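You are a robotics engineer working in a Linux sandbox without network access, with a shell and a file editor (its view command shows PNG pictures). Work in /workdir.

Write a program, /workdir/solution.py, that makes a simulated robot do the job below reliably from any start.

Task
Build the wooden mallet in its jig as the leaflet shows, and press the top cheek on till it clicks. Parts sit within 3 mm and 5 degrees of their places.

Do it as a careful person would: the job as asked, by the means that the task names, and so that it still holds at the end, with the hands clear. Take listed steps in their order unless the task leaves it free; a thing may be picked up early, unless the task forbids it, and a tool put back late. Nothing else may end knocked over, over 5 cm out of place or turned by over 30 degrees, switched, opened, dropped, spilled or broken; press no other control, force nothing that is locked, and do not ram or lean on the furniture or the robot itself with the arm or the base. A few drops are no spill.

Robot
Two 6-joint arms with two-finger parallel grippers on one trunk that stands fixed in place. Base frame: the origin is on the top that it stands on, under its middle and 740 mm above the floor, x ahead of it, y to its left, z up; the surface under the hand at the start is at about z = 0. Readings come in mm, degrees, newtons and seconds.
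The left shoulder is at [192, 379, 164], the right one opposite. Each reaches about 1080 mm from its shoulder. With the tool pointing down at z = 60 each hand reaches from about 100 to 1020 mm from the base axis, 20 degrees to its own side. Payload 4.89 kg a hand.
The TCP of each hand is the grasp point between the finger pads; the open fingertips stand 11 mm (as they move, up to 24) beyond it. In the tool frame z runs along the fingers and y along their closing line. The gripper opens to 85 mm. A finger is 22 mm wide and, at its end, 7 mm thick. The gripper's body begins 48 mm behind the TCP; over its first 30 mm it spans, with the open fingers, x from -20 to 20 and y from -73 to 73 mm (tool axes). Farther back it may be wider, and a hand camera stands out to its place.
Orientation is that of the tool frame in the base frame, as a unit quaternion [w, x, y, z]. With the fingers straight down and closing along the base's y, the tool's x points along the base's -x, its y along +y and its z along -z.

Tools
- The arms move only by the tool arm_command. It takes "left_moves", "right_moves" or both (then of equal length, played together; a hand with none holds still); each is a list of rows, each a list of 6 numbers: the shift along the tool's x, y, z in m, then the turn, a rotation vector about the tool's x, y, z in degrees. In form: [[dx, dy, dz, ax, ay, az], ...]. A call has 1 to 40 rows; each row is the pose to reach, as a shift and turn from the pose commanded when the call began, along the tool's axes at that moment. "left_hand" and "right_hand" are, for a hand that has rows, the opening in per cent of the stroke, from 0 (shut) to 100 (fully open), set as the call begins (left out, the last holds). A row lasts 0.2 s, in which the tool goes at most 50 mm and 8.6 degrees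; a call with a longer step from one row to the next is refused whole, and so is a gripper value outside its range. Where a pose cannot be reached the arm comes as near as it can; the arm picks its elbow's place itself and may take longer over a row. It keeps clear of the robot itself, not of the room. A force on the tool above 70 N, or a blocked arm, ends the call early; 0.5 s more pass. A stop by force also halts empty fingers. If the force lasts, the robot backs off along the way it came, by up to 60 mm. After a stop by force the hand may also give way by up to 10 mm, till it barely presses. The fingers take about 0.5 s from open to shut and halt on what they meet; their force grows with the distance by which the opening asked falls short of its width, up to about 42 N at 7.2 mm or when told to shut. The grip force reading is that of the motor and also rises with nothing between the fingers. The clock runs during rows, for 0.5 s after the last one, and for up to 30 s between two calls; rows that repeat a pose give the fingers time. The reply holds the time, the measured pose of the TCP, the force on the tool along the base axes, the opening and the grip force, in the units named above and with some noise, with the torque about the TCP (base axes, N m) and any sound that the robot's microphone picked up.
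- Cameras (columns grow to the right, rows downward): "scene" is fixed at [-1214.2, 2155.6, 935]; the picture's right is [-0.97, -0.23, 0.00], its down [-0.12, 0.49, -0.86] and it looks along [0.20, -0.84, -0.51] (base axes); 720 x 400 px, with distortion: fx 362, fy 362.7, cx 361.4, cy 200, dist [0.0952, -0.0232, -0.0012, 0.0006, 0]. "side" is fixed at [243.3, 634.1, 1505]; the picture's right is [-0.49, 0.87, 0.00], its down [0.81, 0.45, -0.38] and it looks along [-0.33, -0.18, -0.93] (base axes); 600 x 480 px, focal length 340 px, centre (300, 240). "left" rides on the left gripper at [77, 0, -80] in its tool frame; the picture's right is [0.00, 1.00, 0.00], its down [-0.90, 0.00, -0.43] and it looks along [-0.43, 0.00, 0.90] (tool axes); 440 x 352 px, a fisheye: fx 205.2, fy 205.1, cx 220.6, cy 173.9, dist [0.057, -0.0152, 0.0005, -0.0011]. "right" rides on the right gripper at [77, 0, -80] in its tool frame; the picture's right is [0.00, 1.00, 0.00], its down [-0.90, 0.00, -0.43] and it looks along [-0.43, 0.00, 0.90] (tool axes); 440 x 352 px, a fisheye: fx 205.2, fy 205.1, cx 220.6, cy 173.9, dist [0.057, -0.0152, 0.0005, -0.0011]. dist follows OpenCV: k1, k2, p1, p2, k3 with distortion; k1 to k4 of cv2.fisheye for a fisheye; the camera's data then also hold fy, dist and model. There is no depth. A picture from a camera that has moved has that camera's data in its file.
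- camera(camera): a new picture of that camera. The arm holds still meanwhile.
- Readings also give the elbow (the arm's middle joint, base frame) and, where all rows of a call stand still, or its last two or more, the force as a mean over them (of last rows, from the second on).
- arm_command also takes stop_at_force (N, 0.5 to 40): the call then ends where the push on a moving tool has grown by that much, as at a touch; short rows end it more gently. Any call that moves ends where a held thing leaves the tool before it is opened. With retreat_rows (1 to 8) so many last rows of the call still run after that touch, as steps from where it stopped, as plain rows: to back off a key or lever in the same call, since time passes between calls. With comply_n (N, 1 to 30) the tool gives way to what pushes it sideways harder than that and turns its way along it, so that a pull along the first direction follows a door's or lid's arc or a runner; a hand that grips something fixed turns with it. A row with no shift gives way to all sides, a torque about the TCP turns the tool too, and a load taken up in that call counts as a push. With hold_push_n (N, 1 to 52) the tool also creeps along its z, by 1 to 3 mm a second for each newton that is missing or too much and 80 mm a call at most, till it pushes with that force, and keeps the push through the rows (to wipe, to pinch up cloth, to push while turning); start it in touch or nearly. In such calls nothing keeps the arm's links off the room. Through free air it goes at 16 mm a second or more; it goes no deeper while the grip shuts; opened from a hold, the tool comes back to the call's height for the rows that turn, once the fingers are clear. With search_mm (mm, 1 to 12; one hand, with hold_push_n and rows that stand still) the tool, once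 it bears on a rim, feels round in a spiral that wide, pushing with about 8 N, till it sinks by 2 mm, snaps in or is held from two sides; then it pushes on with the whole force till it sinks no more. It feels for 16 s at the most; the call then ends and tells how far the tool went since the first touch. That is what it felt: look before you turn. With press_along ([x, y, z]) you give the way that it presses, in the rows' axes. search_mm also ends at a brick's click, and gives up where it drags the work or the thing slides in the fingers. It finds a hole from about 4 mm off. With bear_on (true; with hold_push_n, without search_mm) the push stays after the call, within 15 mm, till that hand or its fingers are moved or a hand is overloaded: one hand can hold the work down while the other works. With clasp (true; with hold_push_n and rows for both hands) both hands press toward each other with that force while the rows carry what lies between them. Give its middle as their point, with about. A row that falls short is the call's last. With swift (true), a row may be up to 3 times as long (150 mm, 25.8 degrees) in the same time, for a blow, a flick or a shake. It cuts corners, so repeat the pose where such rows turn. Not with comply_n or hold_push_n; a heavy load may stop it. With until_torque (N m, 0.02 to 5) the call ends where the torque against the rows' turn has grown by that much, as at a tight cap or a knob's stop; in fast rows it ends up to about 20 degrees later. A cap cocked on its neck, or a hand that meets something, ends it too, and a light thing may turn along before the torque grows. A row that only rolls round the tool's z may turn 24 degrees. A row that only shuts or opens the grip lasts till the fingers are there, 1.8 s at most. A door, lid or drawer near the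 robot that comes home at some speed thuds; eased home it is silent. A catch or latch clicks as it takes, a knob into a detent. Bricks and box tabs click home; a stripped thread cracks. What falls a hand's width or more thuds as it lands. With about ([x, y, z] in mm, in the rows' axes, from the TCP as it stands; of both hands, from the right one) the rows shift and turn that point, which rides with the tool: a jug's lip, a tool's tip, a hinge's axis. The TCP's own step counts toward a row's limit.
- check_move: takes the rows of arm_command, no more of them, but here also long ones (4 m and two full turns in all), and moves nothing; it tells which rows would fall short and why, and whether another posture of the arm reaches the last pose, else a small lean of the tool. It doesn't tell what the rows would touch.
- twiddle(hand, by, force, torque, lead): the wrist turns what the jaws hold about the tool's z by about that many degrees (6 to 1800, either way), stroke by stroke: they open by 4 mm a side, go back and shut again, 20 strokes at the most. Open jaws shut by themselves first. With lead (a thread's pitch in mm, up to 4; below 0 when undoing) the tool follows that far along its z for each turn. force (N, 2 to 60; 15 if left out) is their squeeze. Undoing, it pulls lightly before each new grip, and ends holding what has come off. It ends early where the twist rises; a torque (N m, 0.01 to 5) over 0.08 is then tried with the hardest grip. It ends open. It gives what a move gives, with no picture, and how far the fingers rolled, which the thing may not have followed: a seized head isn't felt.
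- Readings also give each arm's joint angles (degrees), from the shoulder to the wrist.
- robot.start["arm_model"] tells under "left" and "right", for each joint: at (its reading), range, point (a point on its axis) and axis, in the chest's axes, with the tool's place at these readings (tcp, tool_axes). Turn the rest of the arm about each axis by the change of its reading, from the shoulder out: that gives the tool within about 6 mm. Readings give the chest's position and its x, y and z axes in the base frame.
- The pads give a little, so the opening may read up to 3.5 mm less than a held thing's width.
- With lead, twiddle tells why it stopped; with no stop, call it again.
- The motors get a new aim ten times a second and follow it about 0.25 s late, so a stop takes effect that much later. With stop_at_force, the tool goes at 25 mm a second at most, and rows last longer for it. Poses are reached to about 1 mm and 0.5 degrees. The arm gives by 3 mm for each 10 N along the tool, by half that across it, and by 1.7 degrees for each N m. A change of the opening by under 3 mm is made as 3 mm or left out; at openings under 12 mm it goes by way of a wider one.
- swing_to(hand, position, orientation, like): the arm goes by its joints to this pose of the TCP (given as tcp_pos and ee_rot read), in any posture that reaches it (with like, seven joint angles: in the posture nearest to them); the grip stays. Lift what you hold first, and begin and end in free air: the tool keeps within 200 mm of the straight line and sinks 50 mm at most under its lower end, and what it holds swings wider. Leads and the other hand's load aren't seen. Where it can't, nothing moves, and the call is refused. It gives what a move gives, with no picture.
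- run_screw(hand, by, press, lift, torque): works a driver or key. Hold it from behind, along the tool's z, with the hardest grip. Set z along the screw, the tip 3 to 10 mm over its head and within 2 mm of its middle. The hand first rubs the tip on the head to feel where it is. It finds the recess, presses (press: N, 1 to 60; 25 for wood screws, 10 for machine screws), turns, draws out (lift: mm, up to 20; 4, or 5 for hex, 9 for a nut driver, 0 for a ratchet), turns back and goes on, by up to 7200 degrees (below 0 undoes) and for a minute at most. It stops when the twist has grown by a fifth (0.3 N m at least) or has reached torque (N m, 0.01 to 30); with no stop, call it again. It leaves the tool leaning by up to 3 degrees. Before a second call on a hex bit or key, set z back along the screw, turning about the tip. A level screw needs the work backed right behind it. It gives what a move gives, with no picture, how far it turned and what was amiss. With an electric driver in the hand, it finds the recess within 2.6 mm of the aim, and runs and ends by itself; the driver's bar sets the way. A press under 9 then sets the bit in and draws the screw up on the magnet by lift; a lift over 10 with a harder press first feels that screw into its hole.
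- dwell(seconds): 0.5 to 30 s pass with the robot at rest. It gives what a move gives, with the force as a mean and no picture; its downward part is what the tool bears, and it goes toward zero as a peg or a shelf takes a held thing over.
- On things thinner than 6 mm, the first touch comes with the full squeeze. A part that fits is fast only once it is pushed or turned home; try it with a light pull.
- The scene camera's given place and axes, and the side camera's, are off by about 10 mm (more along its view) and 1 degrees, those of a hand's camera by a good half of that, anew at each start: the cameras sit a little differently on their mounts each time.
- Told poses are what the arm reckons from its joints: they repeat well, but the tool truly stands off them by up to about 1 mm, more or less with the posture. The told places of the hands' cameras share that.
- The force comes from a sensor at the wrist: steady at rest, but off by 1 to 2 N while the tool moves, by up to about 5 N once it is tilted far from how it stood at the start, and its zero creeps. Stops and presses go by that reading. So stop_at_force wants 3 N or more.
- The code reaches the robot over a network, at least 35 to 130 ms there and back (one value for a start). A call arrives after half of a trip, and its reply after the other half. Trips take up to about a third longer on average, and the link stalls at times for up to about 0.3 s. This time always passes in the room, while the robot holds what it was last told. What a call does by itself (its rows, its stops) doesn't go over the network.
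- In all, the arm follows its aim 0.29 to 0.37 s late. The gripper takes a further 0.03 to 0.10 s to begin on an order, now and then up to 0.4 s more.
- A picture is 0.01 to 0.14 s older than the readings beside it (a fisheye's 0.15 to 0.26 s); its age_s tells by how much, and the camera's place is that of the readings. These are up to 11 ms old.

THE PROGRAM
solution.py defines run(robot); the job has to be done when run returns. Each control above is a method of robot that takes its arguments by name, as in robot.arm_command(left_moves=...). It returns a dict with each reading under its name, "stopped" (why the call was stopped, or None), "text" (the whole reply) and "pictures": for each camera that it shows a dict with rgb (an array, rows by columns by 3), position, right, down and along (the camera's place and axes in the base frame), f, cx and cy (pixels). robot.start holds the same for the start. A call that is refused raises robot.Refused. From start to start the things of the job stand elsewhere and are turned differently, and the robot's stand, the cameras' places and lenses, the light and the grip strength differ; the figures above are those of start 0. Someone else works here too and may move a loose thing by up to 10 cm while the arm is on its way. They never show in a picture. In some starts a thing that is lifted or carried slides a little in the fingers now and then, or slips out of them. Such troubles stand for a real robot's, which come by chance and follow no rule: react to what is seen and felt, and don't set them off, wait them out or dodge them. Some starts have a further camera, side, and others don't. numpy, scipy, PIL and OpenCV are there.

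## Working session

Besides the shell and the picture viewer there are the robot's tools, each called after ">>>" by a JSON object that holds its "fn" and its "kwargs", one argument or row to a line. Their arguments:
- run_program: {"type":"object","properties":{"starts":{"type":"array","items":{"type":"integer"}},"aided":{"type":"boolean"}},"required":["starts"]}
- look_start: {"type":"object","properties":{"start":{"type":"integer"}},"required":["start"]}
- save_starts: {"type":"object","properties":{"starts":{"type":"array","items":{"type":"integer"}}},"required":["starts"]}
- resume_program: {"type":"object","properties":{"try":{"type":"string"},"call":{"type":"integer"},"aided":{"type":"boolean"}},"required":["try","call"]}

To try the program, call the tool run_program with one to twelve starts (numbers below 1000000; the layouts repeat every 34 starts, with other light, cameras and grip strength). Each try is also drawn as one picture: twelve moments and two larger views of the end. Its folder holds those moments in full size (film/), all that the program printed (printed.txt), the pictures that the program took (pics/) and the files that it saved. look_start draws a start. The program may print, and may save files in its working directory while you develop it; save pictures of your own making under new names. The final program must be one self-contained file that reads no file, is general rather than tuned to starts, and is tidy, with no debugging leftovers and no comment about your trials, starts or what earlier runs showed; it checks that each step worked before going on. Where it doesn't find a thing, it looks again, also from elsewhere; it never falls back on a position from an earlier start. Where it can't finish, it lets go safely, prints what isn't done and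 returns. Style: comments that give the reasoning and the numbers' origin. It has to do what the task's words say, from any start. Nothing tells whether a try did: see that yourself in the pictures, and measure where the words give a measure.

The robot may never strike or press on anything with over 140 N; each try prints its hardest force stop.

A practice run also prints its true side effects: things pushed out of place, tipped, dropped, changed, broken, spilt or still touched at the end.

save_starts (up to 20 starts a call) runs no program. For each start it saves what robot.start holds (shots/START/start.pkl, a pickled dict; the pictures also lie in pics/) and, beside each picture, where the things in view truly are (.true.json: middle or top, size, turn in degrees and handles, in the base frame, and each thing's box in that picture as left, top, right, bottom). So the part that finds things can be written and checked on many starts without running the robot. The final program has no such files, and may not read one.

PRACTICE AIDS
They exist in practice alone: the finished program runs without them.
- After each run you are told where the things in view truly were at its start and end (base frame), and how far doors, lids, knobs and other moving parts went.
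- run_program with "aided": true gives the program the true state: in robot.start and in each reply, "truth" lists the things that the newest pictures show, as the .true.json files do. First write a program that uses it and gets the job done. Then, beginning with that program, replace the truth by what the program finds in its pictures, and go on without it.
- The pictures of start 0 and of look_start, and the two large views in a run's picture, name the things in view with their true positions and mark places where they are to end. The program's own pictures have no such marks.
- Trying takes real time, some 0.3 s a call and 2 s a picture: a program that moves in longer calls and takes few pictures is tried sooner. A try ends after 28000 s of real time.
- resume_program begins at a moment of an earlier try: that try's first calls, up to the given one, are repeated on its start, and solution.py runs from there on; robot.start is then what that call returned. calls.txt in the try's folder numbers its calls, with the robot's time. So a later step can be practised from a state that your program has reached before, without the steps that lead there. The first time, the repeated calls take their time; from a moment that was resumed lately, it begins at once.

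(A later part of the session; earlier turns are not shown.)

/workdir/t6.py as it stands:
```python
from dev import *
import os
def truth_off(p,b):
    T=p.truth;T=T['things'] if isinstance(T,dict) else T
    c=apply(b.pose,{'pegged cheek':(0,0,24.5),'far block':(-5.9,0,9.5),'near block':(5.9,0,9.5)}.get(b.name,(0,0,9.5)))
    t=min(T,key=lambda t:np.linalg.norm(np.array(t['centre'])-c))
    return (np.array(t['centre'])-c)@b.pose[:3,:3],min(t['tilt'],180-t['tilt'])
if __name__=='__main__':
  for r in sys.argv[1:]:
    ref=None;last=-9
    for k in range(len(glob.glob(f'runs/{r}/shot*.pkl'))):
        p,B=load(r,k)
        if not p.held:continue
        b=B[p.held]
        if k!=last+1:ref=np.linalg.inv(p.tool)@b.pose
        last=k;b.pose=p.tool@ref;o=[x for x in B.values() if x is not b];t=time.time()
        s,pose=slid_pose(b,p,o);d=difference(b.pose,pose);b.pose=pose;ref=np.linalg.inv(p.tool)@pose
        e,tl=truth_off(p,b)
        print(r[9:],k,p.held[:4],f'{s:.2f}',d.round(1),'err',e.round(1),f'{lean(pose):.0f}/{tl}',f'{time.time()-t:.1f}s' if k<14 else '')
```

```bash
cd /workdir && cat src/e_bench.py src/f_grips.py src/g_arm.py src/z_dev.py
```

```text
# ---------------------------------------------------------------------------
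# The bench as a height map

TALLEST = 280.0  # the leaflets, at 265 mm, are the tallest things on the bench
WALL = 720.0  # the window wall stands at x = 740
CELL = 2.0
CORNER = np.array([-200.0, -700.0])
CELLS = np.stack(np.meshgrid(np.arange(500), np.arange(900), indexing="ij"), -1) * CELL + CORNER


def cell_of(points):
    index = np.rint((points[..., :2] - CORNER) / CELL).astype(int)
    return np.clip(index[..., 0], 0, CELLS.shape[0] - 1), np.clip(index[..., 1], 0, CELLS.shape[1] - 1)


def widen(heights, mm):
    size = 2 * int(mm / CELL) + 1
    return cv2.dilate(heights, cv2.getStructuringElement(cv2.MORPH_ELLIPSE, (size, size)))


def relief(bodies):
    """The height map of the bodies alone."""
    heights = np.zeros(CELLS.shape[:2], np.float32)
    for body in bodies:
        for slab in body.shape.solids:
            corners = np.vstack([apply(body.pose, np.c_[slab.corners, [z] * len(slab.corners)])
                                 for z in (slab.low, slab.high)])
            outline = cv2.convexHull(np.rint(16 * (corners[:, 1::-1] - CORNER[::-1]) / CELL).astype(np.int32))
            patch = cv2.fillConvexPoly(np.zeros_like(heights), outline, float(corners[:, 2].max()), shift=4)
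            heights = np.maximum(heights, patch)
    return heights


def overlap(body, others):
    """Whether the body's outline covers more of the others' than a poor fit could."""
    return ((relief([body]) > 0) & (relief(others) > 0)).sum() * CELL ** 2 > 300


def clutter_from(pictures, bodies):
    """The most that anything but the bodies can stand up.

    A sight line that reaches the mat has passed through free air, so each cell
    is lower than the lowest such line over it.
    """
    coarse = CELLS[1::3, 1::3]
    heights = np.full(coarse.shape[:2], TALLEST, np.float32)
    for picture in pictures:
        mat = picture.mat()
        for z in np.arange(0, min(TALLEST, picture.pose[2, 3] - 20), 6.0):
            rows, columns = np.nonzero(heights > z)
            pixels = picture.project(np.c_[coarse[rows, columns], np.full(len(rows), z)])
            free = picture.inside(pixels)
            free[free] = mat[tuple(np.rint(pixels[free, ::-1]).astype(int).T)] > 0
            heights[rows[free], columns[free]] = z
    heights = cv2.morphologyEx(heights, cv2.MORPH_OPEN, np.ones((3, 3), np.uint8))  # stains on the mat
    heights = np.kron(heights, np.ones((3, 3), np.float32))[:CELLS.shape[0], :CELLS.shape[1]]
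    known = relief(bodies)
    heights[widen(known, 6) > 0] = 0
    heights[(widen(known, 24) > 0) & (heights < 50)] = 0  # the bodies' shadows and the gaps between them
    for base in ARM_BASE.values():  # the arms' own feet, which Posture looks after
        heights[np.linalg.norm(CELLS - base[:2], axis=-1) < 150] = 0
    return heights


def box_points(low, high, spacing):
    """Points on the faces of a box."""
    axes = [np.linspace(a, b, 2 + int(abs(b - a) / spacing)) for a, b in zip(low, high)]
    points = np.stack(np.meshgrid(*axes), -1).reshape(-1, 3)
    return points[((points == low) | (points == high)).any(1)]


class Outline:
    """Points in the tool frame round the hand, 1 mm off the pads and some 4 mm off the rest, and round its load."""

    def __init__(self, opening, grip_width, shape=None, in_hand=None):
        tip, half = fingertip(grip_width), opening / 2
        finger = np.vstack([box_points((-12, half, tip - 18), (12, half + 8, tip), 6),
                            box_points((-14, half, tip - 42), (14, half + 15, tip - 18), 10),
                            box_points((-18, half, -65), (18, half + 35, tip - 42), 12)])
        self.load = np.zeros((0, 3))
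        if shape:
            rim = np.vstack([shape.rim[::3], shape.corners]) * [1, 1, 0]
            tips = np.reshape([(x, y, PEG_TOP) for x, y in shape.pegs], (-1, 3))
            self.load = apply(in_hand, np.vstack([rim + UP, rim + THICK * UP, tips]))
        self.points = np.vstack([finger, finger * [1, -1, 1], self.load,
                                 box_points((-24, -74, -100), (24, 74, -62), 16),
                                 box_points((-24, -30, -62), (24, 30, -44), 12),
                                 box_points((-44, -48, -160), (44, 48, -76), 22),
                                 box_points((44, -26, -125), (102, 26, -66), 18)])  # the camera


class Room:
    """Tells which tool poses are clear of the bench's things and of the robot, as these stand just now."""

    AROUND = np.vstack([[[np.cos(a), np.sin(a), 0] for a in np.arange(8) * np.pi / 4], -UP])

    def __init__(self, side, clutter, bodies, other_arm):
        self.side, self.others = side, [MAST, *other_arm]
        self.tight = np.maximum(clutter, relief(bodies))
        self.tight[CELLS[..., 0] > WALL] = 2000
        # Travel gets 12 mm all round, as the arm cuts corners by up to 10 mm.
        self.roomy = widen(self.tight, 12) + 12

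    def allows(self, poses, outline, travel=False, margin=MARGIN):
        posture = Posture(self.side, poses)
        clear = posture.clearance(self.others, outline.load) > margin
        placed = posture.place(outline.points)[clear]
        clear[clear] = (placed[..., 2] > (self.roomy if travel else self.tight)[cell_of(placed)]).all(1)
        for start, end, radius in posture.forearm + posture.wrist:
            skin = np.linspace(start, end, 5)[:, :, None] + (radius + 8) * self.AROUND
            clear &= (skin[..., 2] > self.roomy[cell_of(skin)]).all((0, 2))
        return clear

    def route(self, start, goal, outline):
        """Waypoints from one pose to another: up out of the clutter, across, and down.  None if there are none."""
        ends = []
        for pose in (start, goal):
            # With the yaw counted from the arm's bearing, no leg runs into the end of the last joint's range.
            bearing = Posture(self.side, pose).bearing[0]
            column = raised(np.r_[pose[:3], bearing + wrap(pose[3] - bearing), pose[4]], np.arange(0, 400, 8))
            roomy = self.allows(column, outline, True, 0)
            column = column[:roomy.argmax() + 1]
            gaps = Posture(self.side, column).clearance(self.others, outline.load)
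            # The arm may begin a little inside its margin.
            if not roomy.any() or gaps.min() < min(MARGIN - 2, gaps[0] - 4 if pose is start else MARGIN):
                return None
            ends.append((column, gaps[-1]))
        (up, first_gap), (down, last_gap) = ends
        # Rising meets nothing on the bench, but coming down may.
        if not self.allows(down, outline, margin=0).all():
            return None
        across = self.crossing(up[-1], down[-1], outline, (first_gap, last_gap))
        return [*across, down[0]] if across else None

    def crossing(self, first, last, outline, end_gaps):
        """The shortest chain of straight legs over a random scatter of clear poses; low ones are preferred."""
        def straight(one, other):
            # Corners are cut here too, so the margin grows by 12 mm away from the ends.
            poses = between(one, other)
            margins = [gap - 2 + np.linalg.norm(poses - end, axis=1) / 10 for end, gap in zip((first, last), end_gaps)]
            return self.allows(poses, outline, True, np.minimum(np.minimum(*margins), MARGIN + 12)).all()

        if straight(first, last):
            return [first, last]
        scatter = self.scatter(first, last)
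        stones = np.vstack([first, last, scatter[self.allows(scatter, outline, True, MARGIN + 14)]])
        spaced = stones * [1, 1, 1, 3, 3]  # a degree takes about as long as 3 mm
        cost = np.linalg.norm(spaced[:, None] - spaced, axis=-1)
        near = cost <= np.sort(cost, 1)[:, [min(14, len(stones) - 1)]]
        cost *= (near | near.T) * (1 + (stones[:, 2:3] + stones[:, 2]) / 400)
        tested = set()
        while len(tested) < 400:
            onward = dijkstra(cost, indices=1, return_predecessors=True)[1]
            if onward[0] < 0:
                break
            chain = [0]
            while chain[-1] != 1:
                chain.append(onward[chain[-1]])
            legs = set(zip(chain, chain[1:]))
            for one, other in legs - tested:
                if not straight(stones[one], stones[other]):
                    cost[one, other] = cost[other, one] = 0
            tested |= legs
            if all(cost[leg] for leg in legs):
                way, ahead = [first], stones[chain[1:]]
                while len(ahead):  # leave out the stones that can be skipped
                    reach = next(k for k in range(len(ahead))[::-1] if k == 0 or straight(way[-1], ahead[k]))
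                    way, ahead = [*way, ahead[reach]], ahead[reach + 1:]
                return way
        return None

    def scatter(self, first, last, count=500):
        """Random poses about the curve that leads from one pose to the other round the arm's base."""
        random, base = np.random.default_rng(0), ARM_BASE[self.side][:2]
        ends = np.array([first, last])
        out = ends[:, :2] - base
        ends[:, :2] = np.c_[np.linalg.norm(out, axis=1), np.arctan2(out[:, 1], out[:, 0])]
        poses = ends[0] + np.clip(random.uniform(-0.3, 1.3, (count, 1)), 0, 1) * (ends[1] - ends[0])
        noise = random.normal(size=(count, 5)) * random.uniform(0.1, 1, (count, 1)) * [160, 0.25, 200, 40, 12]
        noise[:, 2] = abs(noise[:, 2])
        poses += noise
        poses[:, :2] = base + poses[:, :1] * np.c_[np.cos(poses[:, 1]), np.sin(poses[:, 1])]
        return poses


def raised(pose, mm):
    return pose + np.multiply.outer(mm, [0, 0, 1, 0, 0])


def between(start, end, mm=12.0, degrees=4.0):
    """Evenly spaced poses after the start, up to the end."""
    count = max(1.0, np.linalg.norm(end[:3] - start[:3]) / mm, np.linalg.norm(end[3:] - start[3:]) / degrees)
    return np.linspace(start, end, 1 + int(np.ceil(count)))[1:]


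# ---------------------------------------------------------------------------
# Grips and places

# The leaflet's steps 2 to 6, with each part's place in the jig's frame.  Its view from above
# shows the handle's dovetail standing 8 mm proud of the head.
STEPS = {
    "pegged cheek": frame(0, 0, BOARD_TOP),
    "far block": frame(45, 0, BOARD_TOP + THICK),
    "near block": frame(-45, 0, BOARD_TOP + THICK),
    "handle": frame(0, 29 + 8 - 150, BOARD_TOP + THICK),
    "top cheek": frame(0, 0, BOARD_TOP + 2 * THICK),
}
RISE = 60.0  # the hand comes down from this far over a grip, where the fingertips clear the pegs
LIFT = 25.0  # a part is lifted this far, over the flat ones, and is lowered gently from as far over what it will meet


class Grip:
    """A way to take a part by two opposite sides.

    `tool` is the tool's frame in the part's, and `pinch` the part's point between the pads.  `spare` is how much
    wider than the part the fingers open on their way down.  Only a firm grip is good for building a part in.
    `stance` is how the part is set down on the mat, in the frame that it has when it lies flat there.
    """

    def __init__(self, tool, pinch, width, spare, cost, firm=False, stance=np.eye(4)):
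        self.tool, self.pinch, self.stance = tool, np.asarray(pinch, float), stance
        self.width, self.opening, self.cost, self.firm = width, width + spare, cost - spare / 2 - firm, firm

    def at(self, part_pose):
        """The tool's pose.  A part that lies aslant may be rolled against the pads, which then meet its edges."""
        pose = tool_pose(part_pose @ self.tool)
        pose[:3] += apply(part_pose, self.pinch) - apply(tool_frames(pose) @ np.linalg.inv(self.tool), self.pinch)
        return pose

    def roll(self, part_pose):
        return abs(np.degrees(np.arcsin((part_pose @ self.tool)[2, 1])))


def flat_grips(name):
    """The grips of a part that lies the right way up.  Central and deep ones cost least.

    The shallow ones keep the fingertips over the jig's board, for a part that lies close beside it.
    """
    turns, shifts = {"pegged cheek": ((0, 180), (0, -12, 12, -24, 24)),
                     "top cheek": ((0, 180), (0, -15, 15, -30, 30)),
                     "handle": ((90, 270), (0, -20, 20, -40, 40, -60))}.get(name, ((0, 90, 180, 270), (0, -8, 8)))
    middle = {"far block": -4.6, "near block": 4.6}.get(name, 0.0)  # the centre of mass
    # With these tilts the camera looks down on the held part's end, and so sees if it slides.
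    liked = 25 if name == "handle" else 15
    grips = []
    for turn, tilt, shift, above, spare in itertools.product(turns, (0, 8, 15, 20, 25, 30, 36, -8, -15), shifts,
                                                             (3, 7, BOARD_TOP + 2), (14, 8)):
        width, firm = 58.0, above < THICK / 2
        if name == "handle":
            width = 2 * np.interp(shift, [-80, 45], [16.2, 12.8])
        elif turn % 180:  # across a block's wedge, at the wider edge of the pads
            width, firm = 50.2, False
        slope = np.radians(tilt)
        tip = above + 11 * abs(np.sin(slope))  # a corner of the 22 mm pad is its lowest point
        height = tip + fingertip(width) * np.cos(slope)
        back = (height - (tip + THICK) / 2) * np.tan(slope)
        spot = (middle, shift) if turn % 180 else (middle + shift, 0)
        tool = frame(*spot, 0, turn) @ tool_frames([back, 0, height, 0, tilt])
        cost = abs(shift) / 8 + abs(tilt - liked) / 10 + above / 2
        grips.append(Grip(tool, (*spot, THICK / 2), width, spare, cost, firm))
    return grips


def righting_grips(body):
    """Grips with which a fallen part is stood on an edge, to be tipped on to its underside from there.

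    One that is on edge already is taken by its faces.  One that is upside down is taken by its sides with the
    wrist leaning back by some 25 degrees, and is then swung through a right angle.
    """
    shape, grips = body.shape, []
    feet = np.array([(1.0, 0, 0), (-1, 0, 0), (0, 1, 0), (0, -1, 0)])
    if body.upended:
        feet = feet[[(feet @ body.pose[2, :3]).argmin()]]
    elif "block" not in body.name:
        feet = feet[:2]
    for foot in feet:
        edge = frame(*(shape.corners @ foot).max() * foot)
        stance = edge @ nudge([0, 0, 0, *90 * np.cross(UP, foot)]) @ np.linalg.inv(edge)
        centre, facing = apply(stance, shape.middle), np.degrees(np.arctan2(foot[1], foot[0]))
        if body.upended:
            width, depth = THICK, 9
            ways = [(centre + (centre[2] - 9) * UP + shift * np.cross(UP, foot), facing + turn, tilt, abs(shift) + abs(tilt))
                    for shift in (0, -15, 15) for turn in (90, 270) for tilt in (0, 15, -15, 30, -30, 45)]
        else:
            width, depth = (58.0 if foot[0] else 50.2), 1.5
            ways = [(centre + shift * UP, facing + 180, tilt, shift + abs(tilt - 65))
                    for shift in (0, 8, 16) for tilt in (55, 60, 65, 72, 80)]
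        for (pinch, yaw, tilt, cost), spare in itertools.product(ways, (24, 14, 8)):
            tool = tool_frames([*pinch, yaw, tilt]) @ frame(z=depth - fingertip(width))
            back = np.linalg.inv(stance)
            grips.append(Grip(back @ tool, apply(back, pinch), width, spare, cost / 8, stance=stance))
    return grips


def usable(room, grips, part_pose, setting_down=False, margin=MARGIN + 1):
    """Those of the grips with which the hand can come down on a part at this pose."""
    clear = np.zeros(len(grips), bool)
    for size in {(grip.opening, grip.width) for grip in grips}:
        chosen = [k for k, grip in enumerate(grips) if (grip.opening, grip.width) == size]
        poses = np.array([grips[k].at(part_pose @ grips[k].stance if setting_down else part_pose) for k in chosen])
        outline = Outline(*size)
        low = room.allows(poses, outline, margin=margin)
        low[low] = room.allows(raised(poses[low], RISE), outline, margin=margin)
        clear[chosen] = low
    return [grip for grip, fine in zip(grips, clear) if fine]


def passable(room, body, grip, target, hover):
    """Whether there is a way to lift the part in this grip, and to carry it to so far over the target pose."""
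    outline = Outline(grip.width, grip.width, body.shape, np.linalg.inv(grip.tool))
    start, goal = raised(grip.at(body.pose), LIFT), raised(grip.at(target), hover)
    return (Posture(room.side, [start, goal]).clearance(room.others, outline.load).min() > MARGIN
            and room.route(start, goal, outline) is not None)


def goals(name, head):
    """A part's place, given the frame of the mallet's head; a cheek fits either way round."""
    return [head @ STEPS[name] @ frame(yaw=turn) for turn in ((0, 180) if "cheek" in name else (0,))]


# ---------------------------------------------------------------------------
# Moving

class Arm:
    """One arm, its latest readings, and its camera."""

    def __init__(self, robot, side):
        self.robot, self.side, self.camera = robot, side, Camera()
        self.sounds = []
        self.read(robot.start)
        self.aim = self.tool  # the commanded pose, from which rows count

    def read(self, reply):
        w, x, y, z = reply[f"{self.side}_ee_rot"]
        self.tool = frame(*reply[f"{self.side}_tcp_pos"])
        self.tool[:3, :3] = Rotation.from_quat([x, y, z, w]).as_matrix()
        self.width = reply[f"{self.side}_width"]
        self.force = np.array(reply[f"{self.side}_contact_force"])
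        self.stopped = reply.get("stopped")
        self.sounds += [line for line in reply.get("text", "").splitlines() if line.startswith("heard:")]
        note(self, reply)  # DEV

    @property
    def pose(self):
        return tool_pose(self.tool)

    @property
    def links(self):
        return [(start[0], end[0], radius) for start, end, radius in Posture(self.side, self.pose).links]

    def play(self, tools, **options):
        """Runs through the tool frames, one a row.  Returns False if it was stopped on the way."""
        for first in range(0, len(tools), 40):
            chunk = tools[first:first + 40]
            rows = np.array([difference(self.aim, tool) for tool in chunk]) / [1000, 1000, 1000, 1, 1, 1]
            self.read(self.robot.arm_command(**{f"{self.side}_moves": rows.round(6).tolist()}, **options))
            # Each move lands some 0.3 mm off its aim by chance, so the reading only corrects a share of it.
            miss = difference(chunk[-1], self.tool)
            trusted = not self.stopped and abs(miss).max() < 1.5
            self.aim = chunk[-1] @ nudge(0.3 * miss) if trusted else self.tool
            if self.stopped:
                return False
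        return True

    def follow(self, waypoints, mm=36.0, **options):
        """Goes along the waypoints in rows of at most so many mm and 7 degrees, then rests for two rows."""
        poses = [self.pose]
        poses[0][3] = waypoints[0][3] - wrap(waypoints[0][3] - poses[0][3])
        for waypoint in waypoints:
            if abs(waypoint - poses[-1]).max() > 1e-6:
                poses += [*between(poses[-1], waypoint, mm, 7.0)]
        return self.play(tool_frames(poses[1:] + 2 * poses[-1:]), **options)

    def shift(self, place, mm=12.0, **options):
        """Takes the TCP straight to a place, without any turn."""
        count = 1 + int(np.linalg.norm(place - self.aim[:3, 3]) / mm)
        tools = np.repeat(self.aim[None], count + 2, 0)
        tools[:, :3, 3] = np.vstack([np.linspace(self.aim[:3, 3], place, count + 1)[1:], place, place])
        return self.play(tools, **options)

    def rise(self, mm):
        return self.shift(self.tool[:3, 3] + mm * UP)

    def push_down(self, force, rows, **options):
        self.play(rows * [self.aim], hold_push_n=force, press_along=(-UP @ self.aim[:3, :3]).tolist(), **options)
        self.aim = self.tool

    def set_fingers(self, opening):
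        self.play(2 * [self.aim], **{f"{self.side}_hand": float(np.clip(opening / 0.85, 0, 100))})

    def picture(self, other_links):
        reply = self.robot.camera(camera=self.side)
        self.truth = reply.get("truth")  # DEV
        return Picture(reply["pictures"][self.side], self.camera, self.tool, self.width, self.links[:3] + other_links)


import pickle as _pk
np.set_printoptions(precision=2, suppress=True, linewidth=200)
_shots = [0]
_calls = [0]
_log = open('log.txt', 'w')
def log(*a):
    _log.write(' '.join(str(round(float(x), 2) if isinstance(x, (float, np.floating)) else x) for x in a) + '\n'); _log.flush()
_print = print
def print(*a):
    _print(*a); log('!!', *a)
def note(arm, reply):
    _calls[0] += 1
    text = reply.get('text', '')
    for line in text.splitlines()[1:]:
        if not line.startswith(('left', 'right', 'chest', 't:', 'truth')) and 'changed by as much' not in line and reply is not arm.robot.start:
            log('    >', reply.get('t'), line[:260])
def dump(b, p):
    arm = b.arm
    d = dict(side=arm.side, rgb=p.rgb.astype(np.uint8), focal=p.focal, centre=p.centre, dist=p.distortion, told=p.told, tool=p.tool, width=arm.width, links=p.links,
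             mount=arm.camera.mount.copy(), bodies={k: v.pose.copy() for k, v in b.bodies.items()}, held=b.held and b.held.name, truth=arm.truth, built=list(b.built))
    _pk.dump(d, open(f'shot{_shots[0]:03d}.pkl', 'wb'))
    _log.write(f'[{_shots[0]}]'); _shots[0] += 1
def true_body(b, body):
    T = getattr(b.arm, 'truth', None)
    if not T: return ''
    T = T['things'] if isinstance(T, dict) else T
    c = apply(body.pose, {'pegged cheek': (0, 0, 24.5), 'far block': (-5.9, 0, 9.5), 'near block': (5.9, 0, 9.5)}.get(body.name, (0, 0, 9.5)))
    t = min(T, key=lambda t: np.linalg.norm(np.array(t['centre']) - c))
    return f"true {((np.array(t['centre']) - c) @ body.pose[:3, :3]).round(1)} tilt {t.get('tilt')}"
```

```bash
cd /workdir && cat src/h_build.py
```

```text
# ---------------------------------------------------------------------------
# Getting about and finding things

# Out of the other arm's way, and above everything on the bench.
PARKED = {"left": np.array([-250.0, 740, 400, 150, 0]), "right": np.array([430.0, -330, 380, 0, 0])}
# Views of the bench from above its tallest things; the two by the wall look down along the leaflets' faces.
SWEEP = np.array([[400, 800, 330, 30, 25], [486, 550, 330, 0, 25], [610, 580, 330, -120, 0],
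                  [486, 300, 330, 0, 25], [610, 200, 330, 140, 0], [450, 30, 330, -20, 25]], float)
SECOND_SWEEP = np.array([[380, -60, 330, -70, 25], [270, 130, 330, -60, 25], [400, 420, 330, 60, 25],
                         [250, 720, 330, 60, 25], [430, 950, 330, 70, 25]], float)
BENCH = ((-20, 620), (-320, 1000))
# A part's likeness is 0.7 to 0.98 where it is, and under 0.5 where it is not.
SURE, CERTAIN = 0.6, 0.72


class Workshop:
    """The arms, and what is known of the things round them."""

    def __init__(self, robot):
        self.left, self.right = Arm(robot, "left"), Arm(robot, "right")
        self.arm = self.left  # the one at work; the other is parked
        self.bodies = {}
        self.built = []  # the names of the parts that are in place
        self.clutter = np.full(CELLS.shape[:2], TALLEST, np.float32)
        self.grip = None
        self.held = None  # the body in the hand
        self.in_hand = None  # its frame in the tool's

    def partner(self, arm):
        return self.right if arm is self.left else self.left

    def others(self, *names):
        return [body for name, body in self.bodies.items() if name not in names]

    def room(self, arm=None, without=None):
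        """The room that an arm has once the other one is parked."""
        arm = arm or self.arm
        side = self.partner(arm).side
        standing = self.others(without, self.held and self.held.name)
        return Room(arm.side, self.clutter, standing, Posture(side, PARKED[side]).links)

    def outline(self):
        """Points round the hand and what it holds, in the tool frame."""
        points = hand_points(self.arm.width, self.arm.width)
        return np.vstack([points, load_points(self.held.name, self.in_hand)]) if self.held else points

    def travel(self, goal):
        """Goes to the pose by a clear way.  Returns False if there is none."""
        way = self.room().route(self.arm.pose, goal, self.outline())
        if way is None:
            log("   no way", self.arm.pose, goal)  # DEV
            return False
        if not self.arm.follow(way) or np.linalg.norm(self.arm.pose[:3] - goal[:3]) > 6:
            raise Setback(f"the arm did not get to its goal ({self.arm.stopped})")
        return True

    def go(self, goal):
        if not self.travel(goal):
            raise Setback("there is no clear way")

    def use(self, arm):
        if arm is not self.arm:
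            self.go(PARKED[self.arm.side])
            self.arm = arm
        if not arm.camera.calibrated:
            self.calibrate([])

    def snap(self):
        picture = self.arm.picture(self.partner(self.arm).links)
        if self.held:
            self.held.pose = self.arm.tool @ self.in_hand
        dump(self, picture)  # DEV
        return picture

    def views(self, point, distance, turns=(0,), tilt=25.0):
        """Pictures of a point from as near the wished poses as the room allows.

        The turns count from the direction in which the arm reaches out.
        """
        pictures = []
        bearing = np.degrees(np.arctan2(*(point - ARM_BASE[self.arm.side])[1::-1]))
        wishes = itertools.product((1, 1.2, 1.5, 1.9), (0, 20, -20, 45, -45, 75, -75, 110, -110), (tilt, 40, 10, 0))
        wishes = np.array(sorted(wishes, key=lambda wish: 100 * wish[0] + abs(wish[1]) / 2 + abs(wish[2] - tilt)))
        # The point goes 8 degrees off the camera's axis, into the free field ahead of the fingers.
        aims = [77, 0, -80] + distance * wishes[:, :1] * [-0.30, 0, 0.954]
        for turn in turns:
            poses = np.c_[np.zeros((len(wishes), 3)), bearing + turn + wishes[:, 1], wishes[:, 2]]
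            poses[:, :3] = point - (tool_frames(poses)[:, :3, :3] @ aims[..., None])[..., 0]
            if any(self.travel(pose) for pose in poses[self.room().allows(poses, self.outline(), True, 42)][:6]):
                pictures.append(self.snap())
        return pictures

    def sweep(self, poses):
        return [self.snap() for pose in poses if self.travel(pose)]

    def survey(self):
        """Finds the jig, the parts, and what else stands in the way."""
        for arm in (self.left, self.right):
            arm.follow([raised(arm.pose, max(0, 340 - arm.pose[2]))])
        self.right.follow([PARKED["right"]])
        pictures = []
        for poses in (SWEEP, SECOND_SWEEP):
            pictures += self.sweep(poses)
            if "jig" in self.bodies or self.recognise_jig(pictures):
                self.recognise(pictures)
            if len(self.bodies) == len(SHAPES):
                break
        if "jig" not in self.bodies:
            raise Failure("the jig is not to be seen")
        self.clutter = clutter_from(pictures, self.others())
        self.calibrate(pictures)

    def recognise_jig(self, pictures):
        """The jig is big enough to be found while the camera's mount is still unknown; it then gives the mount."""
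        camera, trials = self.arm.camera, []
        for jig in TopView(pictures, BOARD_TOP, BENCH, 5).candidates("jig", 3, turn_step=3):
            camera.mount = np.eye(4)
            fit([jig], pictures, (9, 7, 5, 3, 2, 1.5), camera=camera)
            trials.append((support(jig, pictures), jig, camera.mount))
        score, jig, mount = max(trials, key=lambda trial: trial[0], default=(0, None, None))
        log("jig", [round(t[0], 2) for t in trials])  # DEV
        camera.mount = mount if score > SURE else np.eye(4)
        if score > SURE:
            self.bodies["jig"] = jig
        return score > SURE

    def calibrate(self, pictures):
        """Fits the camera's mount to views of the jig from several sides and heights."""
        jig, camera = self.bodies["jig"], self.arm.camera
        saddle, head = apply(jig.pose, [[0, -200, BOARD_TOP], [0, 0, BOARD_TOP]])
        play = LYING if self.arm is self.left else LYING / 50  # the left camera has settled the jig's place
        if not pictures:
            pictures = self.views(saddle, 340, (-50, 0, 50))
            fit([jig], pictures, (12, 9, 7, 5, 3, 2), play, self.others("jig"), camera)
        pictures += self.views(saddle, 180, (-40, 30))
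        if self.arm is self.left:
            pictures += self.views(head, 180, (-70, 0, 70))
        fit([jig], pictures, (4, 3, 2, 1.5, 1.5), play, self.others("jig"), camera)
        score = support(jig, pictures, self.others("jig"))
        log("calibrated", score, jig.place, heading(jig.pose), difference(np.eye(4), camera.mount))  # DEV
        if score < SURE:
            camera.mount = np.eye(4)
            raise Setback(f"the {self.arm.side} camera's views of the jig do not agree")
        camera.calibrated = True

    def recognise(self, pictures):
        """Enters the loose parts that the pictures show flat on the mat, and returns their names."""
        names = [name for name in STEPS if name not in self.built]
        known, found = self.others(*names), []
        for score, body in sorted(flat_trials(names, pictures, BENCH, known), key=lambda trial: -trial[0]):
            if score > SURE and body.name not in found and not overlap(body, known):
                log("  ", body.name, score, body.place, heading(body.pose))  # DEV
                self.bodies[body.name] = body
                known.append(body)
                found.append(body.name)
        return found

    def close_views(self, point, distance, turns):
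        pictures = self.views(point, distance, turns)
        if np.linalg.norm(point - self.bodies["jig"].place) < 350:
            for picture in pictures:
                anchor(picture, self.bodies["jig"], [self.bodies[name] for name in self.built])
        return pictures

    def find_again(self, name):
        """Finds a part anew: where it should be, else round about there, else anywhere on the bench."""
        self.arm.set_fingers(85)
        last = self.bodies.pop(name, None)
        if last and self.find_near(last):
            return
        self.use(self.left)
        pictures = []
        for poses in (SWEEP, SECOND_SWEEP):
            pictures += self.sweep(poses)
            if name in self.recognise(pictures):
                return
        if not self.find_near(Body(name, goals(name, self.bodies["jig"].pose)[0])):
            raise Failure(f"the {name} is not to be seen")

    def find_near(self, last):
        """Looks for a part within 20 cm of where it was last, however it lies.  Returns whether it is there."""
        name, others = last.name, self.others()
        pictures = self.close_views(last.place, 260 if name == "handle" else 190, (-40, 40))
        # A free fit can always gain a little by a false tilt, so it has to beat the level one clearly.
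        trials = [fitted(last, pictures, LYING, others), fitted(last, pictures, TUMBLED, others, handicap=0.08)]
        log("  again", np.array([t[0] for t in trials]), len(pictures))  # DEV
        if max(score for score, _ in trials) < CERTAIN:
            pictures += self.close_views(last.place * [1, 1, 0], 300, (-60, 0, 60))
            area = np.add.outer(last.place[:2], [-230, 230])
            trials += [trial for trial in flat_trials([name], pictures, area, others) if not overlap(trial[1], others)]
        if pictures and max(score for score, _ in trials) < CERTAIN:
            floor = relief(others)
            for guess in TopView(pictures, 30, area, 2).tumbled(name, lambda points: floor[cell_of(points)]):
                trials.append(fitted(guess, pictures, TUMBLED, others, handicap=0.05))
        score, body = max(trials, key=lambda trial: trial[0])
        log("  found", score, len(trials), body.place, heading(body.pose), lean(body.pose), true_body(self, body))  # DEV
        if score > SURE - 0.05:
            self.bodies[name] = body
        return name in self.bodies


# ---------------------------------------------------------------------------
# The job

# How far above its place a part first meets what it goes into: stops, pegs, or the gap between the blocks.
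ENTRY = {"pegged cheek": 8.0, "far block": 30.0, "near block": 30.0, "handle": THICK, "top cheek": 11.0}


class Builder(Workshop):
    """Carries out the leaflet's steps."""

    def build(self):
        self.survey()
        for name in STEPS:
            self.build_in(name)
        self.press()
        self.inspect()

    def build_in(self, name):
        """Goes on till the part is seen in its place."""
        grips, unsure = Grip.choices(name), name not in self.bodies
        for _ in range(14):
            self.grip = self.grip if self.held else None
            try:
                if self.held:
                    self.put_aside()
                if unsure:
                    self.find_again(name)
                if self.in_place(name):
                    self.built.append(name)
                    return
                body = self.bodies[name]
                unsure = self.advance(body, sorted(grips, key=lambda grip: grip.cost + grip.roll(body.pose) / 4))
            except Setback as setback:
                print(f"{name}: {setback}")
                unsure, slipped = True, self.held and not self.still_held()
                if self.grip and not slipped:
                    self.grip.cost += 2  # so that another one gets its turn
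                if not self.still_held():
                    self.let_go()
        raise Failure(f"the {name} would not go in")

    def in_place(self, name):
        """Whether the part is well within the 3 mm and 5 degrees that the task allows."""
        body, head = self.bodies[name], self.bodies["jig"].pose.copy()
        if self.built:  # the head has 1.2 mm of play in the jig; halfway is near enough to both
            head[:2, 3] = (head[:2, 3] + self.bodies["pegged cheek"].place[:2]) / 2
        # Only the handle is free to be further off than that, along its length.
        limits = [2.3, 1.6 if name == "handle" else 2.3, 2.5, 2, 2, 2.5]
        log("  in place?", min((difference(goal, body.pose) for goal in goals(name, head)), key=np.linalg.norm))  # DEV
        return any((abs(difference(goal, body.pose)) < limits).all() for goal in goals(name, head))

    def advance(self, body, choices):
        """Builds the part in, or else moves it to where it can be better gripped.  Returns whether it was moved."""
        name, jig = body.name, self.bodies["jig"]
        room = self.room(self.left, without=name)
        finals = sorted(((grip, turn) for turn, goal in enumerate(goals(name, jig.pose))
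                         for grip in usable(room, [grip for grip in choices if grip.firm], goal)),
                        key=lambda final: final[0].cost)
        picks = usable(self.room(self.left), choices, body.pose)
        # A part that has fallen on the jig goes back to the mat first; the handle can be shifted where it lies.
        handy = lean(body.pose) < 1 and (body.place[2] < 1 or name == "handle")
        for grip, turn in [final for final in finals if handy and final[0] in picks][:12]:
            goal = goals(name, jig.pose)[turn]
            if passable(room, name, grip, body.pose, goal):
                log(name, "direct", tool_pose(grip.tool), grip.opening)  # DEV
                self.use(self.left)
                self.grip = grip
                head = self.sight(name, grip.at(goal), grip.opening)
                if not self.take(body):
                    return False
                self.seat(goals(name, head)[turn])
                return True
        for arm in (self.left, self.right):
            picks = usable(self.room(arm), choices, body.pose)[:10]
            grip, spot = self.find_spot(arm, body, picks, [grip for grip, _ in finals[:16]])
            if grip:
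                log(name, "relay", arm.side, tool_pose(grip.tool), grip.opening, spot[:3, 3], heading(spot))  # DEV
                self.use(arm)
                self.grip = grip
                if not self.take(body):
                    return False
                self.put_down(spot)
                return True
        raise Failure(f"neither hand can get at the {name}")

    def find_spot(self, arm, body, picks, finals):
        """One of the grips and a free spot on the mat for it, from which one of the final grips can go on."""
        room, left_room = self.room(arm, body.name), self.room(self.left, body.name)
        free = widen(room.tight, 22) == 0
        spots = np.array(list(itertools.product(range(120, 560, 25), range(-200, 900, 25), range(-180, 180, 20))))
        effort = (np.linalg.norm(spots[:, :2] - body.place[:2], axis=1)
                  + np.linalg.norm(spots[:, :2] - self.bodies["jig"].place[:2], axis=1) / 2
                  + abs(wrap(spots[:, 2] - heading(body.pose))) / 2)
        for x, y, yaw in spots[effort.argsort()] if picks else ():
            spot = frame(x, y, 0, yaw)
            if not free[cell_of(apply(spot, body.shape.rim))].all():
                continue
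            # Two grips must do for the next step, so that it still works if the part lands a little off.
            if len(usable(left_room, finals, spot, margin=50)) >= min(2, len(finals)):
                for grip in usable(room, picks, spot)[:3]:
                    if passable(room, body.name, grip, body.pose, spot):
                        return grip, spot
        return None, None

    def sight(self, name, pose, opening):
        """The head's frame, measured in the very posture that will bring the part, so that the arm's errors cancel."""
        names = (["jig"] if name == "pegged cheek" else ["pegged cheek"] if "block" in name
                 else ["far block", "near block"])
        self.arm.set_fingers(85)
        jig = self.bodies["jig"]
        head = apply(jig.pose, [0, 0, pose[2]])
        self.go(raised(pose, RISE + 10))
        pictures = [self.snap()]
        if name == "handle":
            pictures = self.views(head - THICK * UP, 170, (0,))
        marks = [Body(mark, self.bodies[mark].pose) for mark in names]
        fit(marks, pictures, (3, 2, 1.5), LYING / 10, self.others(*names))
        for mark in marks:
            log("  mark", mark.name, support(mark, pictures, self.others(mark.name)), mark.place, heading(mark.pose))  # DEV
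        if len(marks) == 1:
            centre, yaw = marks[0].place, heading(marks[0].pose)
        else:
            line = marks[0].place - marks[1].place
            centre, yaw = (marks[0].place + marks[1].place) / 2, np.degrees(np.arctan2(line[1], line[0]))
        return frame(*centre[:2], 0, heading(jig.pose) + wrap(yaw - heading(jig.pose), 180))

    def take(self, body):
        """Picks the part up.  Returns False if a last look at it calls for another plan."""
        arm, grip, others = self.arm, self.grip, self.others(body.name)
        arm.set_fingers(85)
        self.go(raised(grip.at(body.pose), RISE))
        picture, planned = self.snap(), body.pose
        fit([body], [picture], (8, 5, 3, 2, 1.5), others=others)
        score = likeness(body, [picture], others)
        log("  over", score, difference(planned, body.pose))  # DEV
        if score < SURE:
            body.pose = planned
            raise Setback("it is not where it was")
        if abs(difference(planned, body.pose)).max() > 3:
            return False
        pose = grip.at(body.pose)
        arm.set_fingers(grip.opening)
        arm.follow([raised(pose, 35)])
        if not arm.shift(pose[:3], stop_at_force=8) and arm.pose[2] > pose[2] + 2:
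            raise Setback("the fingers met something on their way down")
        arm.set_fingers(0)
        log("  gripped", arm.width - grip.width, arm.force, arm.pose - pose)  # DEV
        if not grip.width - 4.5 < arm.width < grip.width + 6:
            raise Setback(f"the fingers shut to {arm.width:.0f} mm")
        self.held, self.in_hand = body, np.linalg.inv(arm.tool) @ body.pose
        # Shutting has drawn the part square and to the middle of the fingers.
        picture = self.snap()
        sideways = np.abs(np.rint(body.pose[:3, :3].T @ arm.tool[:3, 1]))
        fit([body], [picture], (4, 3, 2, 1.5), np.r_[0.03 + 2 * sideways, 0.01, 0.01, 2], others)
        self.in_hand = np.linalg.inv(arm.tool) @ body.pose
        log("  fresh", support(body, [picture], others), true_body(self, body))  # DEV
        if not arm.rise(25):
            raise Setback("it did not come up")
        self.measure_hold()
        return True

    def still_held(self):
        return bool(self.held) and self.arm.width > self.grip.width - 5

    def measure_hold(self):
        """Checks that the part is still in the fingers, and enters it if it has slid there."""
        if not self.still_held():
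            raise Setback("it slipped out of the fingers")
        picture, body, others = self.snap(), self.held, self.others(self.held.name)
        score, pose = slid_pose(body, picture, others)
        change = difference(body.pose, pose)
        # Smaller changes are the measurement's own scatter.
        if score > 0.5 and (abs(change) > [2, 2, 3, 2, 2, 2]).any():
            body.pose, self.in_hand = pose, np.linalg.inv(self.arm.tool) @ pose
        log("  hold", score, change, "SLID" * bool(body.pose is pose), true_body(self, body))  # DEV

    def carrying(self, part_pose):
        """The tool pose that brings the held part to this pose."""
        return tool_pose(part_pose @ np.linalg.inv(self.in_hand))

    def seat(self, goal):
        """Lowers the held part into its place, and lets go of it there."""
        arm, body = self.arm, self.held
        entry = ENTRY[body.name]
        # The handle is tightest at its waist; the other parts are aimed by their middle.
        key = np.array([0, 84, 0] if body.name == "handle" else [0, 0, 0])

        def shortfall():
            return (arm.tool @ self.in_hand)[2, 3] - goal[2, 3]

        for _ in range(3):
            self.go(raised(self.carrying(goal), entry + 25))
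            self.measure_hold()
            arm.follow([raised(self.carrying(goal), entry + 4)], 10, stop_at_force=8)
            self.measure_hold()
            arm.follow([raised(self.carrying(goal), entry + 4)], 10, stop_at_force=8)
            miss = apply(goal, key) - apply(arm.tool @ self.in_hand, key)
            home = arm.pose[:3] + miss * [1, 1, 0] - shortfall() * UP
            arm.shift(home + (entry + 1) * UP, stop_at_force=8)
            arm.shift(home - 5 * UP, 4, stop_at_force=12)
            log("  down", arm.pose[:3] - home, (arm.pose - self.carrying(goal))[3:])  # DEV
            if shortfall() > 2.5 and self.still_held():  # it rests on a rim, so the hand feels round for the way in
                arm.push_down(12, 2, search_mm=3.5)
                log("  searched", arm.pose[:3] - home, arm.force)  # DEV
                arm.shift(np.r_[arm.pose[:2], home[2] - 5], 4, stop_at_force=12)
                log("  down", arm.pose[:3] - home)  # DEV
            if shortfall() > 2.5 or not self.still_held():
                self.measure_hold()  # or it hangs lower in the fingers than was thought
            if shortfall() < 3.5:
                self.let_go()
                body.pose = goal
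                return
            arm.rise(entry + 8 - shortfall())
        raise Setback("it does not go in")

    def let_go(self):
        """Opens just enough to clear the part, and rises."""
        arm = self.arm
        if self.held:
            self.held.pose = arm.tool @ self.in_hand
            self.held = None
            arm.set_fingers(self.grip.opening)
        elif arm.width < 60:
            arm.set_fingers(arm.width + 10)
        arm.rise(RISE)

    def put_down(self, spot):
        body = self.held
        self.go(raised(self.carrying(spot), 25))
        self.measure_hold()
        self.arm.shift(self.carrying(spot)[:3] - 8 * UP, 5, stop_at_force=6)
        self.let_go()
        body.pose = spot

    def put_aside(self):
        """Sets the held part down on the mat, to take it afresh."""
        grip, spot = self.find_spot(self.arm, self.held, [self.grip], [self.grip])
        if not grip:
            raise Failure(f"there is nowhere to set the {self.held.name} down")
        self.put_down(spot)

    def press(self):
        """Presses the top cheek with the shut fingertips till it clicks: in its middle, then over the pegs."""
        arm, cheek = self.arm, self.bodies["top cheek"]
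        arm.set_fingers(0)
        for along in (0, 30, -30, 0):
            spot = apply(cheek.pose, [along, 0, THICK])
            # As upright as the arm can come; when tilted, the fingertips press with a corner.
            poses = np.array([np.r_[spot - apply(tool_frames([0, 0, 0, 0, tilt]), [-11 * (tilt > 0), 0, fingertip(0)]),
                                    0, tilt] for tilt in (0, 4, 8, 12, 16, 20, 25, 30)])
            room, points = self.room(arm, "top cheek"), self.outline()
            poses = poses[room.allows(poses, points, margin=43) & room.allows(raised(poses, RISE), points, margin=43)]
            if not len(poses):
                continue
            self.go(raised(poses[0], 30))
            arm.shift(poses[0, :3] - 4 * UP, 5, stop_at_force=5)
            log("touch", arm.pose - poses[0], arm.force)  # DEV
            for force in (30, 50):  # push fits take up to 45 N
                arm.push_down(force, 10)
                log("press", force, arm.pose - poses[0], arm.force)  # DEV
                if self.clicked():
                    break
            arm.rise(RISE)
            if self.clicked():
                return
        raise Failure("the top cheek has not clicked")

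    def clicked(self):
        return any("snap" in sound or "click" in sound for sound in self.left.sounds)

    def inspect(self):
        """A last look at the two parts that are still in plain view."""
        for name in ("handle", "top cheek"):
            self.find_again(name)
            if not self.in_place(name):
                raise Failure(f"the {name} is not in its place")

    def withdraw(self):
        """Sets down what the hand may still hold, and takes the hand clear."""
        if self.still_held():
            try:
                self.put_aside()
            except (Failure, Setback):
                self.arm.shift(self.arm.pose[:3] - (self.held.place[2] + 10) * UP, 5, stop_at_force=6)
        self.let_go()


def run(robot):
    builder = Builder(robot)
    try:
        builder.build()
        print("The mallet is built, and its top cheek has clicked.")
    except (Failure, Setback, robot.Refused) as failure:
        missing = [name for name in STEPS if name not in builder.built]
        print(f"Not done: {failure}.  Parts not built in: {', '.join(missing) or 'none'}.")
        builder.withdraw()
```

```bash
cd /workdir && ls; ls runs | tail -20; cat lg.sh; cat dev.py; cat t5.py; cat t9.py; cat py; cat ed.py
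```

```text
__pycache__
ba0.py
ba1.py
c0.npy
cam.py
dev.py
dims.py
ed.py
kin.py
leaf.npy
lg.sh
lib.py
m1.png
m2.png
m3.png
mk.sh
mont.py
ortho.py
pics
py
runs
shots
solution.py
src
start0
t1.py
t2.py
t3.py
t4.py
t5.py
t6.py
t7.py
t8.py
t9.py
tab.py
truth.py
006_start0
007_start0
007_start20
007_start7
007_start9
008_start0
009_start0
010_start1
010_start10
010_start2
010_start3
011_start10
011_start2
011_start3
012_start10
012_start2
012_start3
012_start4
012_start5
012_start6
#!/bin/bash
# lg.sh run [from] [to]
sed -E 's/ +/ /g; s/\[ /[/g; s/ \]/]/g; s/\.0*([] ])/\1/g' /workdir/runs/$1/log.txt | sed -n "${2:-1},${3:-999}p" | cut -c1-${W:-170}
import pickle,glob,sys,time
exec(''.join(open(f'/workdir/src/{n}.py').read() for n in sorted(x[13:-3] for x in glob.glob('/workdir/src/[a-s]_*.py'))))
from mont import sheet
log=print
np.set_printoptions(precision=2,suppress=True,linewidth=150)
def mkpics(o,cams=None):
    cams=cams or {'left':Camera(),'right':Camera()}
    return [Picture(r['pic'],cams[r['side']],r['tool'],r['width'],[(a[0],b[0],c) for a,b,c in Posture(r['side'],tool_pose(r['tool'])).trunk]) for r in o],cams
def overlay(pic,bodies,k=2,crop=None,reach=2):
    im=cv2.resize(pic.rgb.astype(np.uint8),None,fx=k,fy=k,interpolation=cv2.INTER_CUBIC)
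    for b in bodies:
        m=Match(pic,b,bodies,reach,True)
        if not m.count:continue
        for u,f,o in zip(pic.project(apply(b.pose,m.points)),m.found,m.offset):
            cv2.circle(im,tuple(np.rint(((u+.5)*k-.5)*8).astype(int)),8,(0,255,255) if f and abs(o)<.8 else (255,0,255) if f else (255,0,0),-1,cv2.LINE_AA,3)
    return im if crop is None else im[crop[1]*k:crop[3]*k,crop[0]*k:crop[2]*k]
def load(run,k):
    d=pickle.load(open(f'/workdir/runs/{run}/shot{k:03d}.pkl','rb'));cam=Camera();cam.mount=d['mount']
    T=d['told'];p=Picture(dict(rgb=d['rgb'],f=d['focal'][0],fy=d['focal'][1],cx=d['centre'][0],cy=d['centre'][1],dist=d['dist'],right=T[:3,0],down=T[:3,1],along=T[:3,2],position=T[:3,3]),cam,d['tool'],d['width'],d['links'])
    p.width=d['width'];p.held=d['held'];p.truth=d['truth']
    return p,{n:Body(n,q) for n,q in d['bodies'].items()}
def show(run,ks,cols=3,k=1,crop=None,ov=True,name='m1.png'):
    ims=[]
    for i in ks:
        p,B=load(run,i);im=overlay(p,list(B.values()) if ov else [],k,crop).copy();cv2.putText(im,str(i),(5,20),0,.6,(255,255,0),2);ims.append(im)
    sheet(ims,cols,name)
def crop(p,B,pt,k=3,r=70,ov=True):
    u=p.project(np.array(pt,float)).astype(int);x,y=np.clip(u[0]-r,0,440-2*r),np.clip(u[1]-r,0,352-2*r)
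    return overlay(p,list(B.values()) if ov else [],k,(x,y,x+2*r,y+2*r))
from truth import *
def scene(s):
    T=things(s);B=bodies_of(T);cl=np.zeros(CELLS.shape[:2],np.float32)
    sl=[t['centre'][1] for t in T if t['name'].startswith('new sand')]
    jy=sl[0]+490 if sl else 265 if s==7 else None
    if jy is None: jy=round((B['handle'].place[1]+115-65)/100)*100+65
    B['jig']=Body('jig',frame(272,jy))
    cl[np.linalg.norm(CELLS-[260,jy-490],axis=-1)<26]=84
    cl[(abs(CELLS[...,0]-290)<120)&(abs(CELLS[...,1]-jy+810)<140)]=250
    L=[t for t in T if t['name']=='mallet leaflet']
    x,y,yaw=(*L[0]['centre'][:2],L[0]['yaw']+90) if L else (max(570,B['handle'].place[0]+165),jy-150,0)
    q=(CELLS-[x,y])@frame(yaw=yaw)[:2,:2]
    cl=np.maximum(cl,np.where(abs(q[...,1])<215,np.clip((q[...,0]+100)*2.5,0,280),0)).astype(np.float32)
    cl[CELLS[...,0]<-50]=280;cl[np.linalg.norm(CELLS-[60,420],axis=-1)<150]=0
    return B,cl
PR=Posture('right',[430,-330,380,0,0]).links;PL=Posture('left',[-260,740,400,150,0]).links
if __name__=='__main__':
  G={n:Grip.choices(n) for n in STEPS}
  d=lambda g:f"t{tool_pose(g.tool)[4]:.0f}"+('' if g.firm else 'S' if g.tool[2,3]>33 else 'X')+('' if g.opening-g.width>10 else 'n')
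  for s in range(34):
    B,cl=scene(s);o=[];t=time.time()
    for n in STEPS:
        room=Room('left',cl,B.values(),PR);pick=usable(room,G[n],B[n].pose)
        rest=[b for k,b in B.items() if k!=n];room2=Room('left',cl,rest,PR)
        fin=[g for goal in goals(n,B['jig']) for g in usable(room2,pick,goal) if g.firm]
        anyg=usable(room2,G[n],goals(n,B['jig'])[0])
        if fin:o.append(d(min(fin,key=lambda g:g.cost)))
        else:
            pr=usable(Room('right',cl,B.values(),PL),G[n],B[n].pose)
            o.append(f"[L:{d(pick[0]) if pick else '-'} R:{d(pr[0]) if pr else '-'} G:{d(anyg[0]) if anyg else '-'}]")
        B[n]=Body(n,goals(n,B['jig'])[0])
    print(s,B['jig'].place[1],*o)
from t6 import *
def truth_off(p,b):
    T=p.truth;T=T['things'] if isinstance(T,dict) else T
    c=apply(b.pose,(0,0,24.5)) if b.shape.pegs else b.centre
    t=min(T,key=lambda t:np.linalg.norm(np.array(t['centre'])-c))
    return (np.array(t['centre'])-c).round(),t['tilt']
def trial(run,ks,name,top_n=3):
    L=[load(run,k) for k in ks];P=[p for p,_ in L];B=L[-1][1];B.pop(name,None);known=list(B.values())
    x,y=[np.mean([p.pose[i,3] for p in P]) for i in (0,1)]
    t=time.time();top=TopView(P,30,((x-250,x+250),(y-250,y+250)),2);fl=relief(known)
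    G=top.tumbled(name,lambda q:fl[cell_of(q)]);t1=time.time()
    R=sorted([(*fitted(tw,P,TUMBLED,known),i) for i,g in enumerate(G) for tw in g.twins()],key=lambda r:-r[0])
    print(run,name,f'{t1-t:.1f}s {time.time()-t1:.1f}s')
    for s,b,i in R[:top_n]:print(f'  {s:.2f} #{i}',b.centre.round(),round(heading(b.pose)),round(lean(b.pose)),*truth_off(P[-1],b))
    return P,R
if __name__=='__main__':
    trial('011_start2',range(81,86),'far block');trial('012_start3',range(54,59),'handle');trial('012_start4',range(140,145),'top cheek')
#!/bin/bash
cd /workdir; PYTHONPATH=/workdir:$PYTHONPATH exec python3 "$@"
def sub(p,*pairs):
    p='/workdir/src/'+p;s=open(p).read()
    for a,b in pairs:
        assert s.count(a)==1,(p,a,s.count(a))
        s=s.replace(a,b)
    open(p,'w').write(s)
def cut(p,a,b,new):
    p='/workdir/src/'+p;s=open(p).read()
    i=s.index(a);j=s.index(b,i+1) if b else len(s)
    open(p,'w').write(s[:i]+new+s[j:])
```

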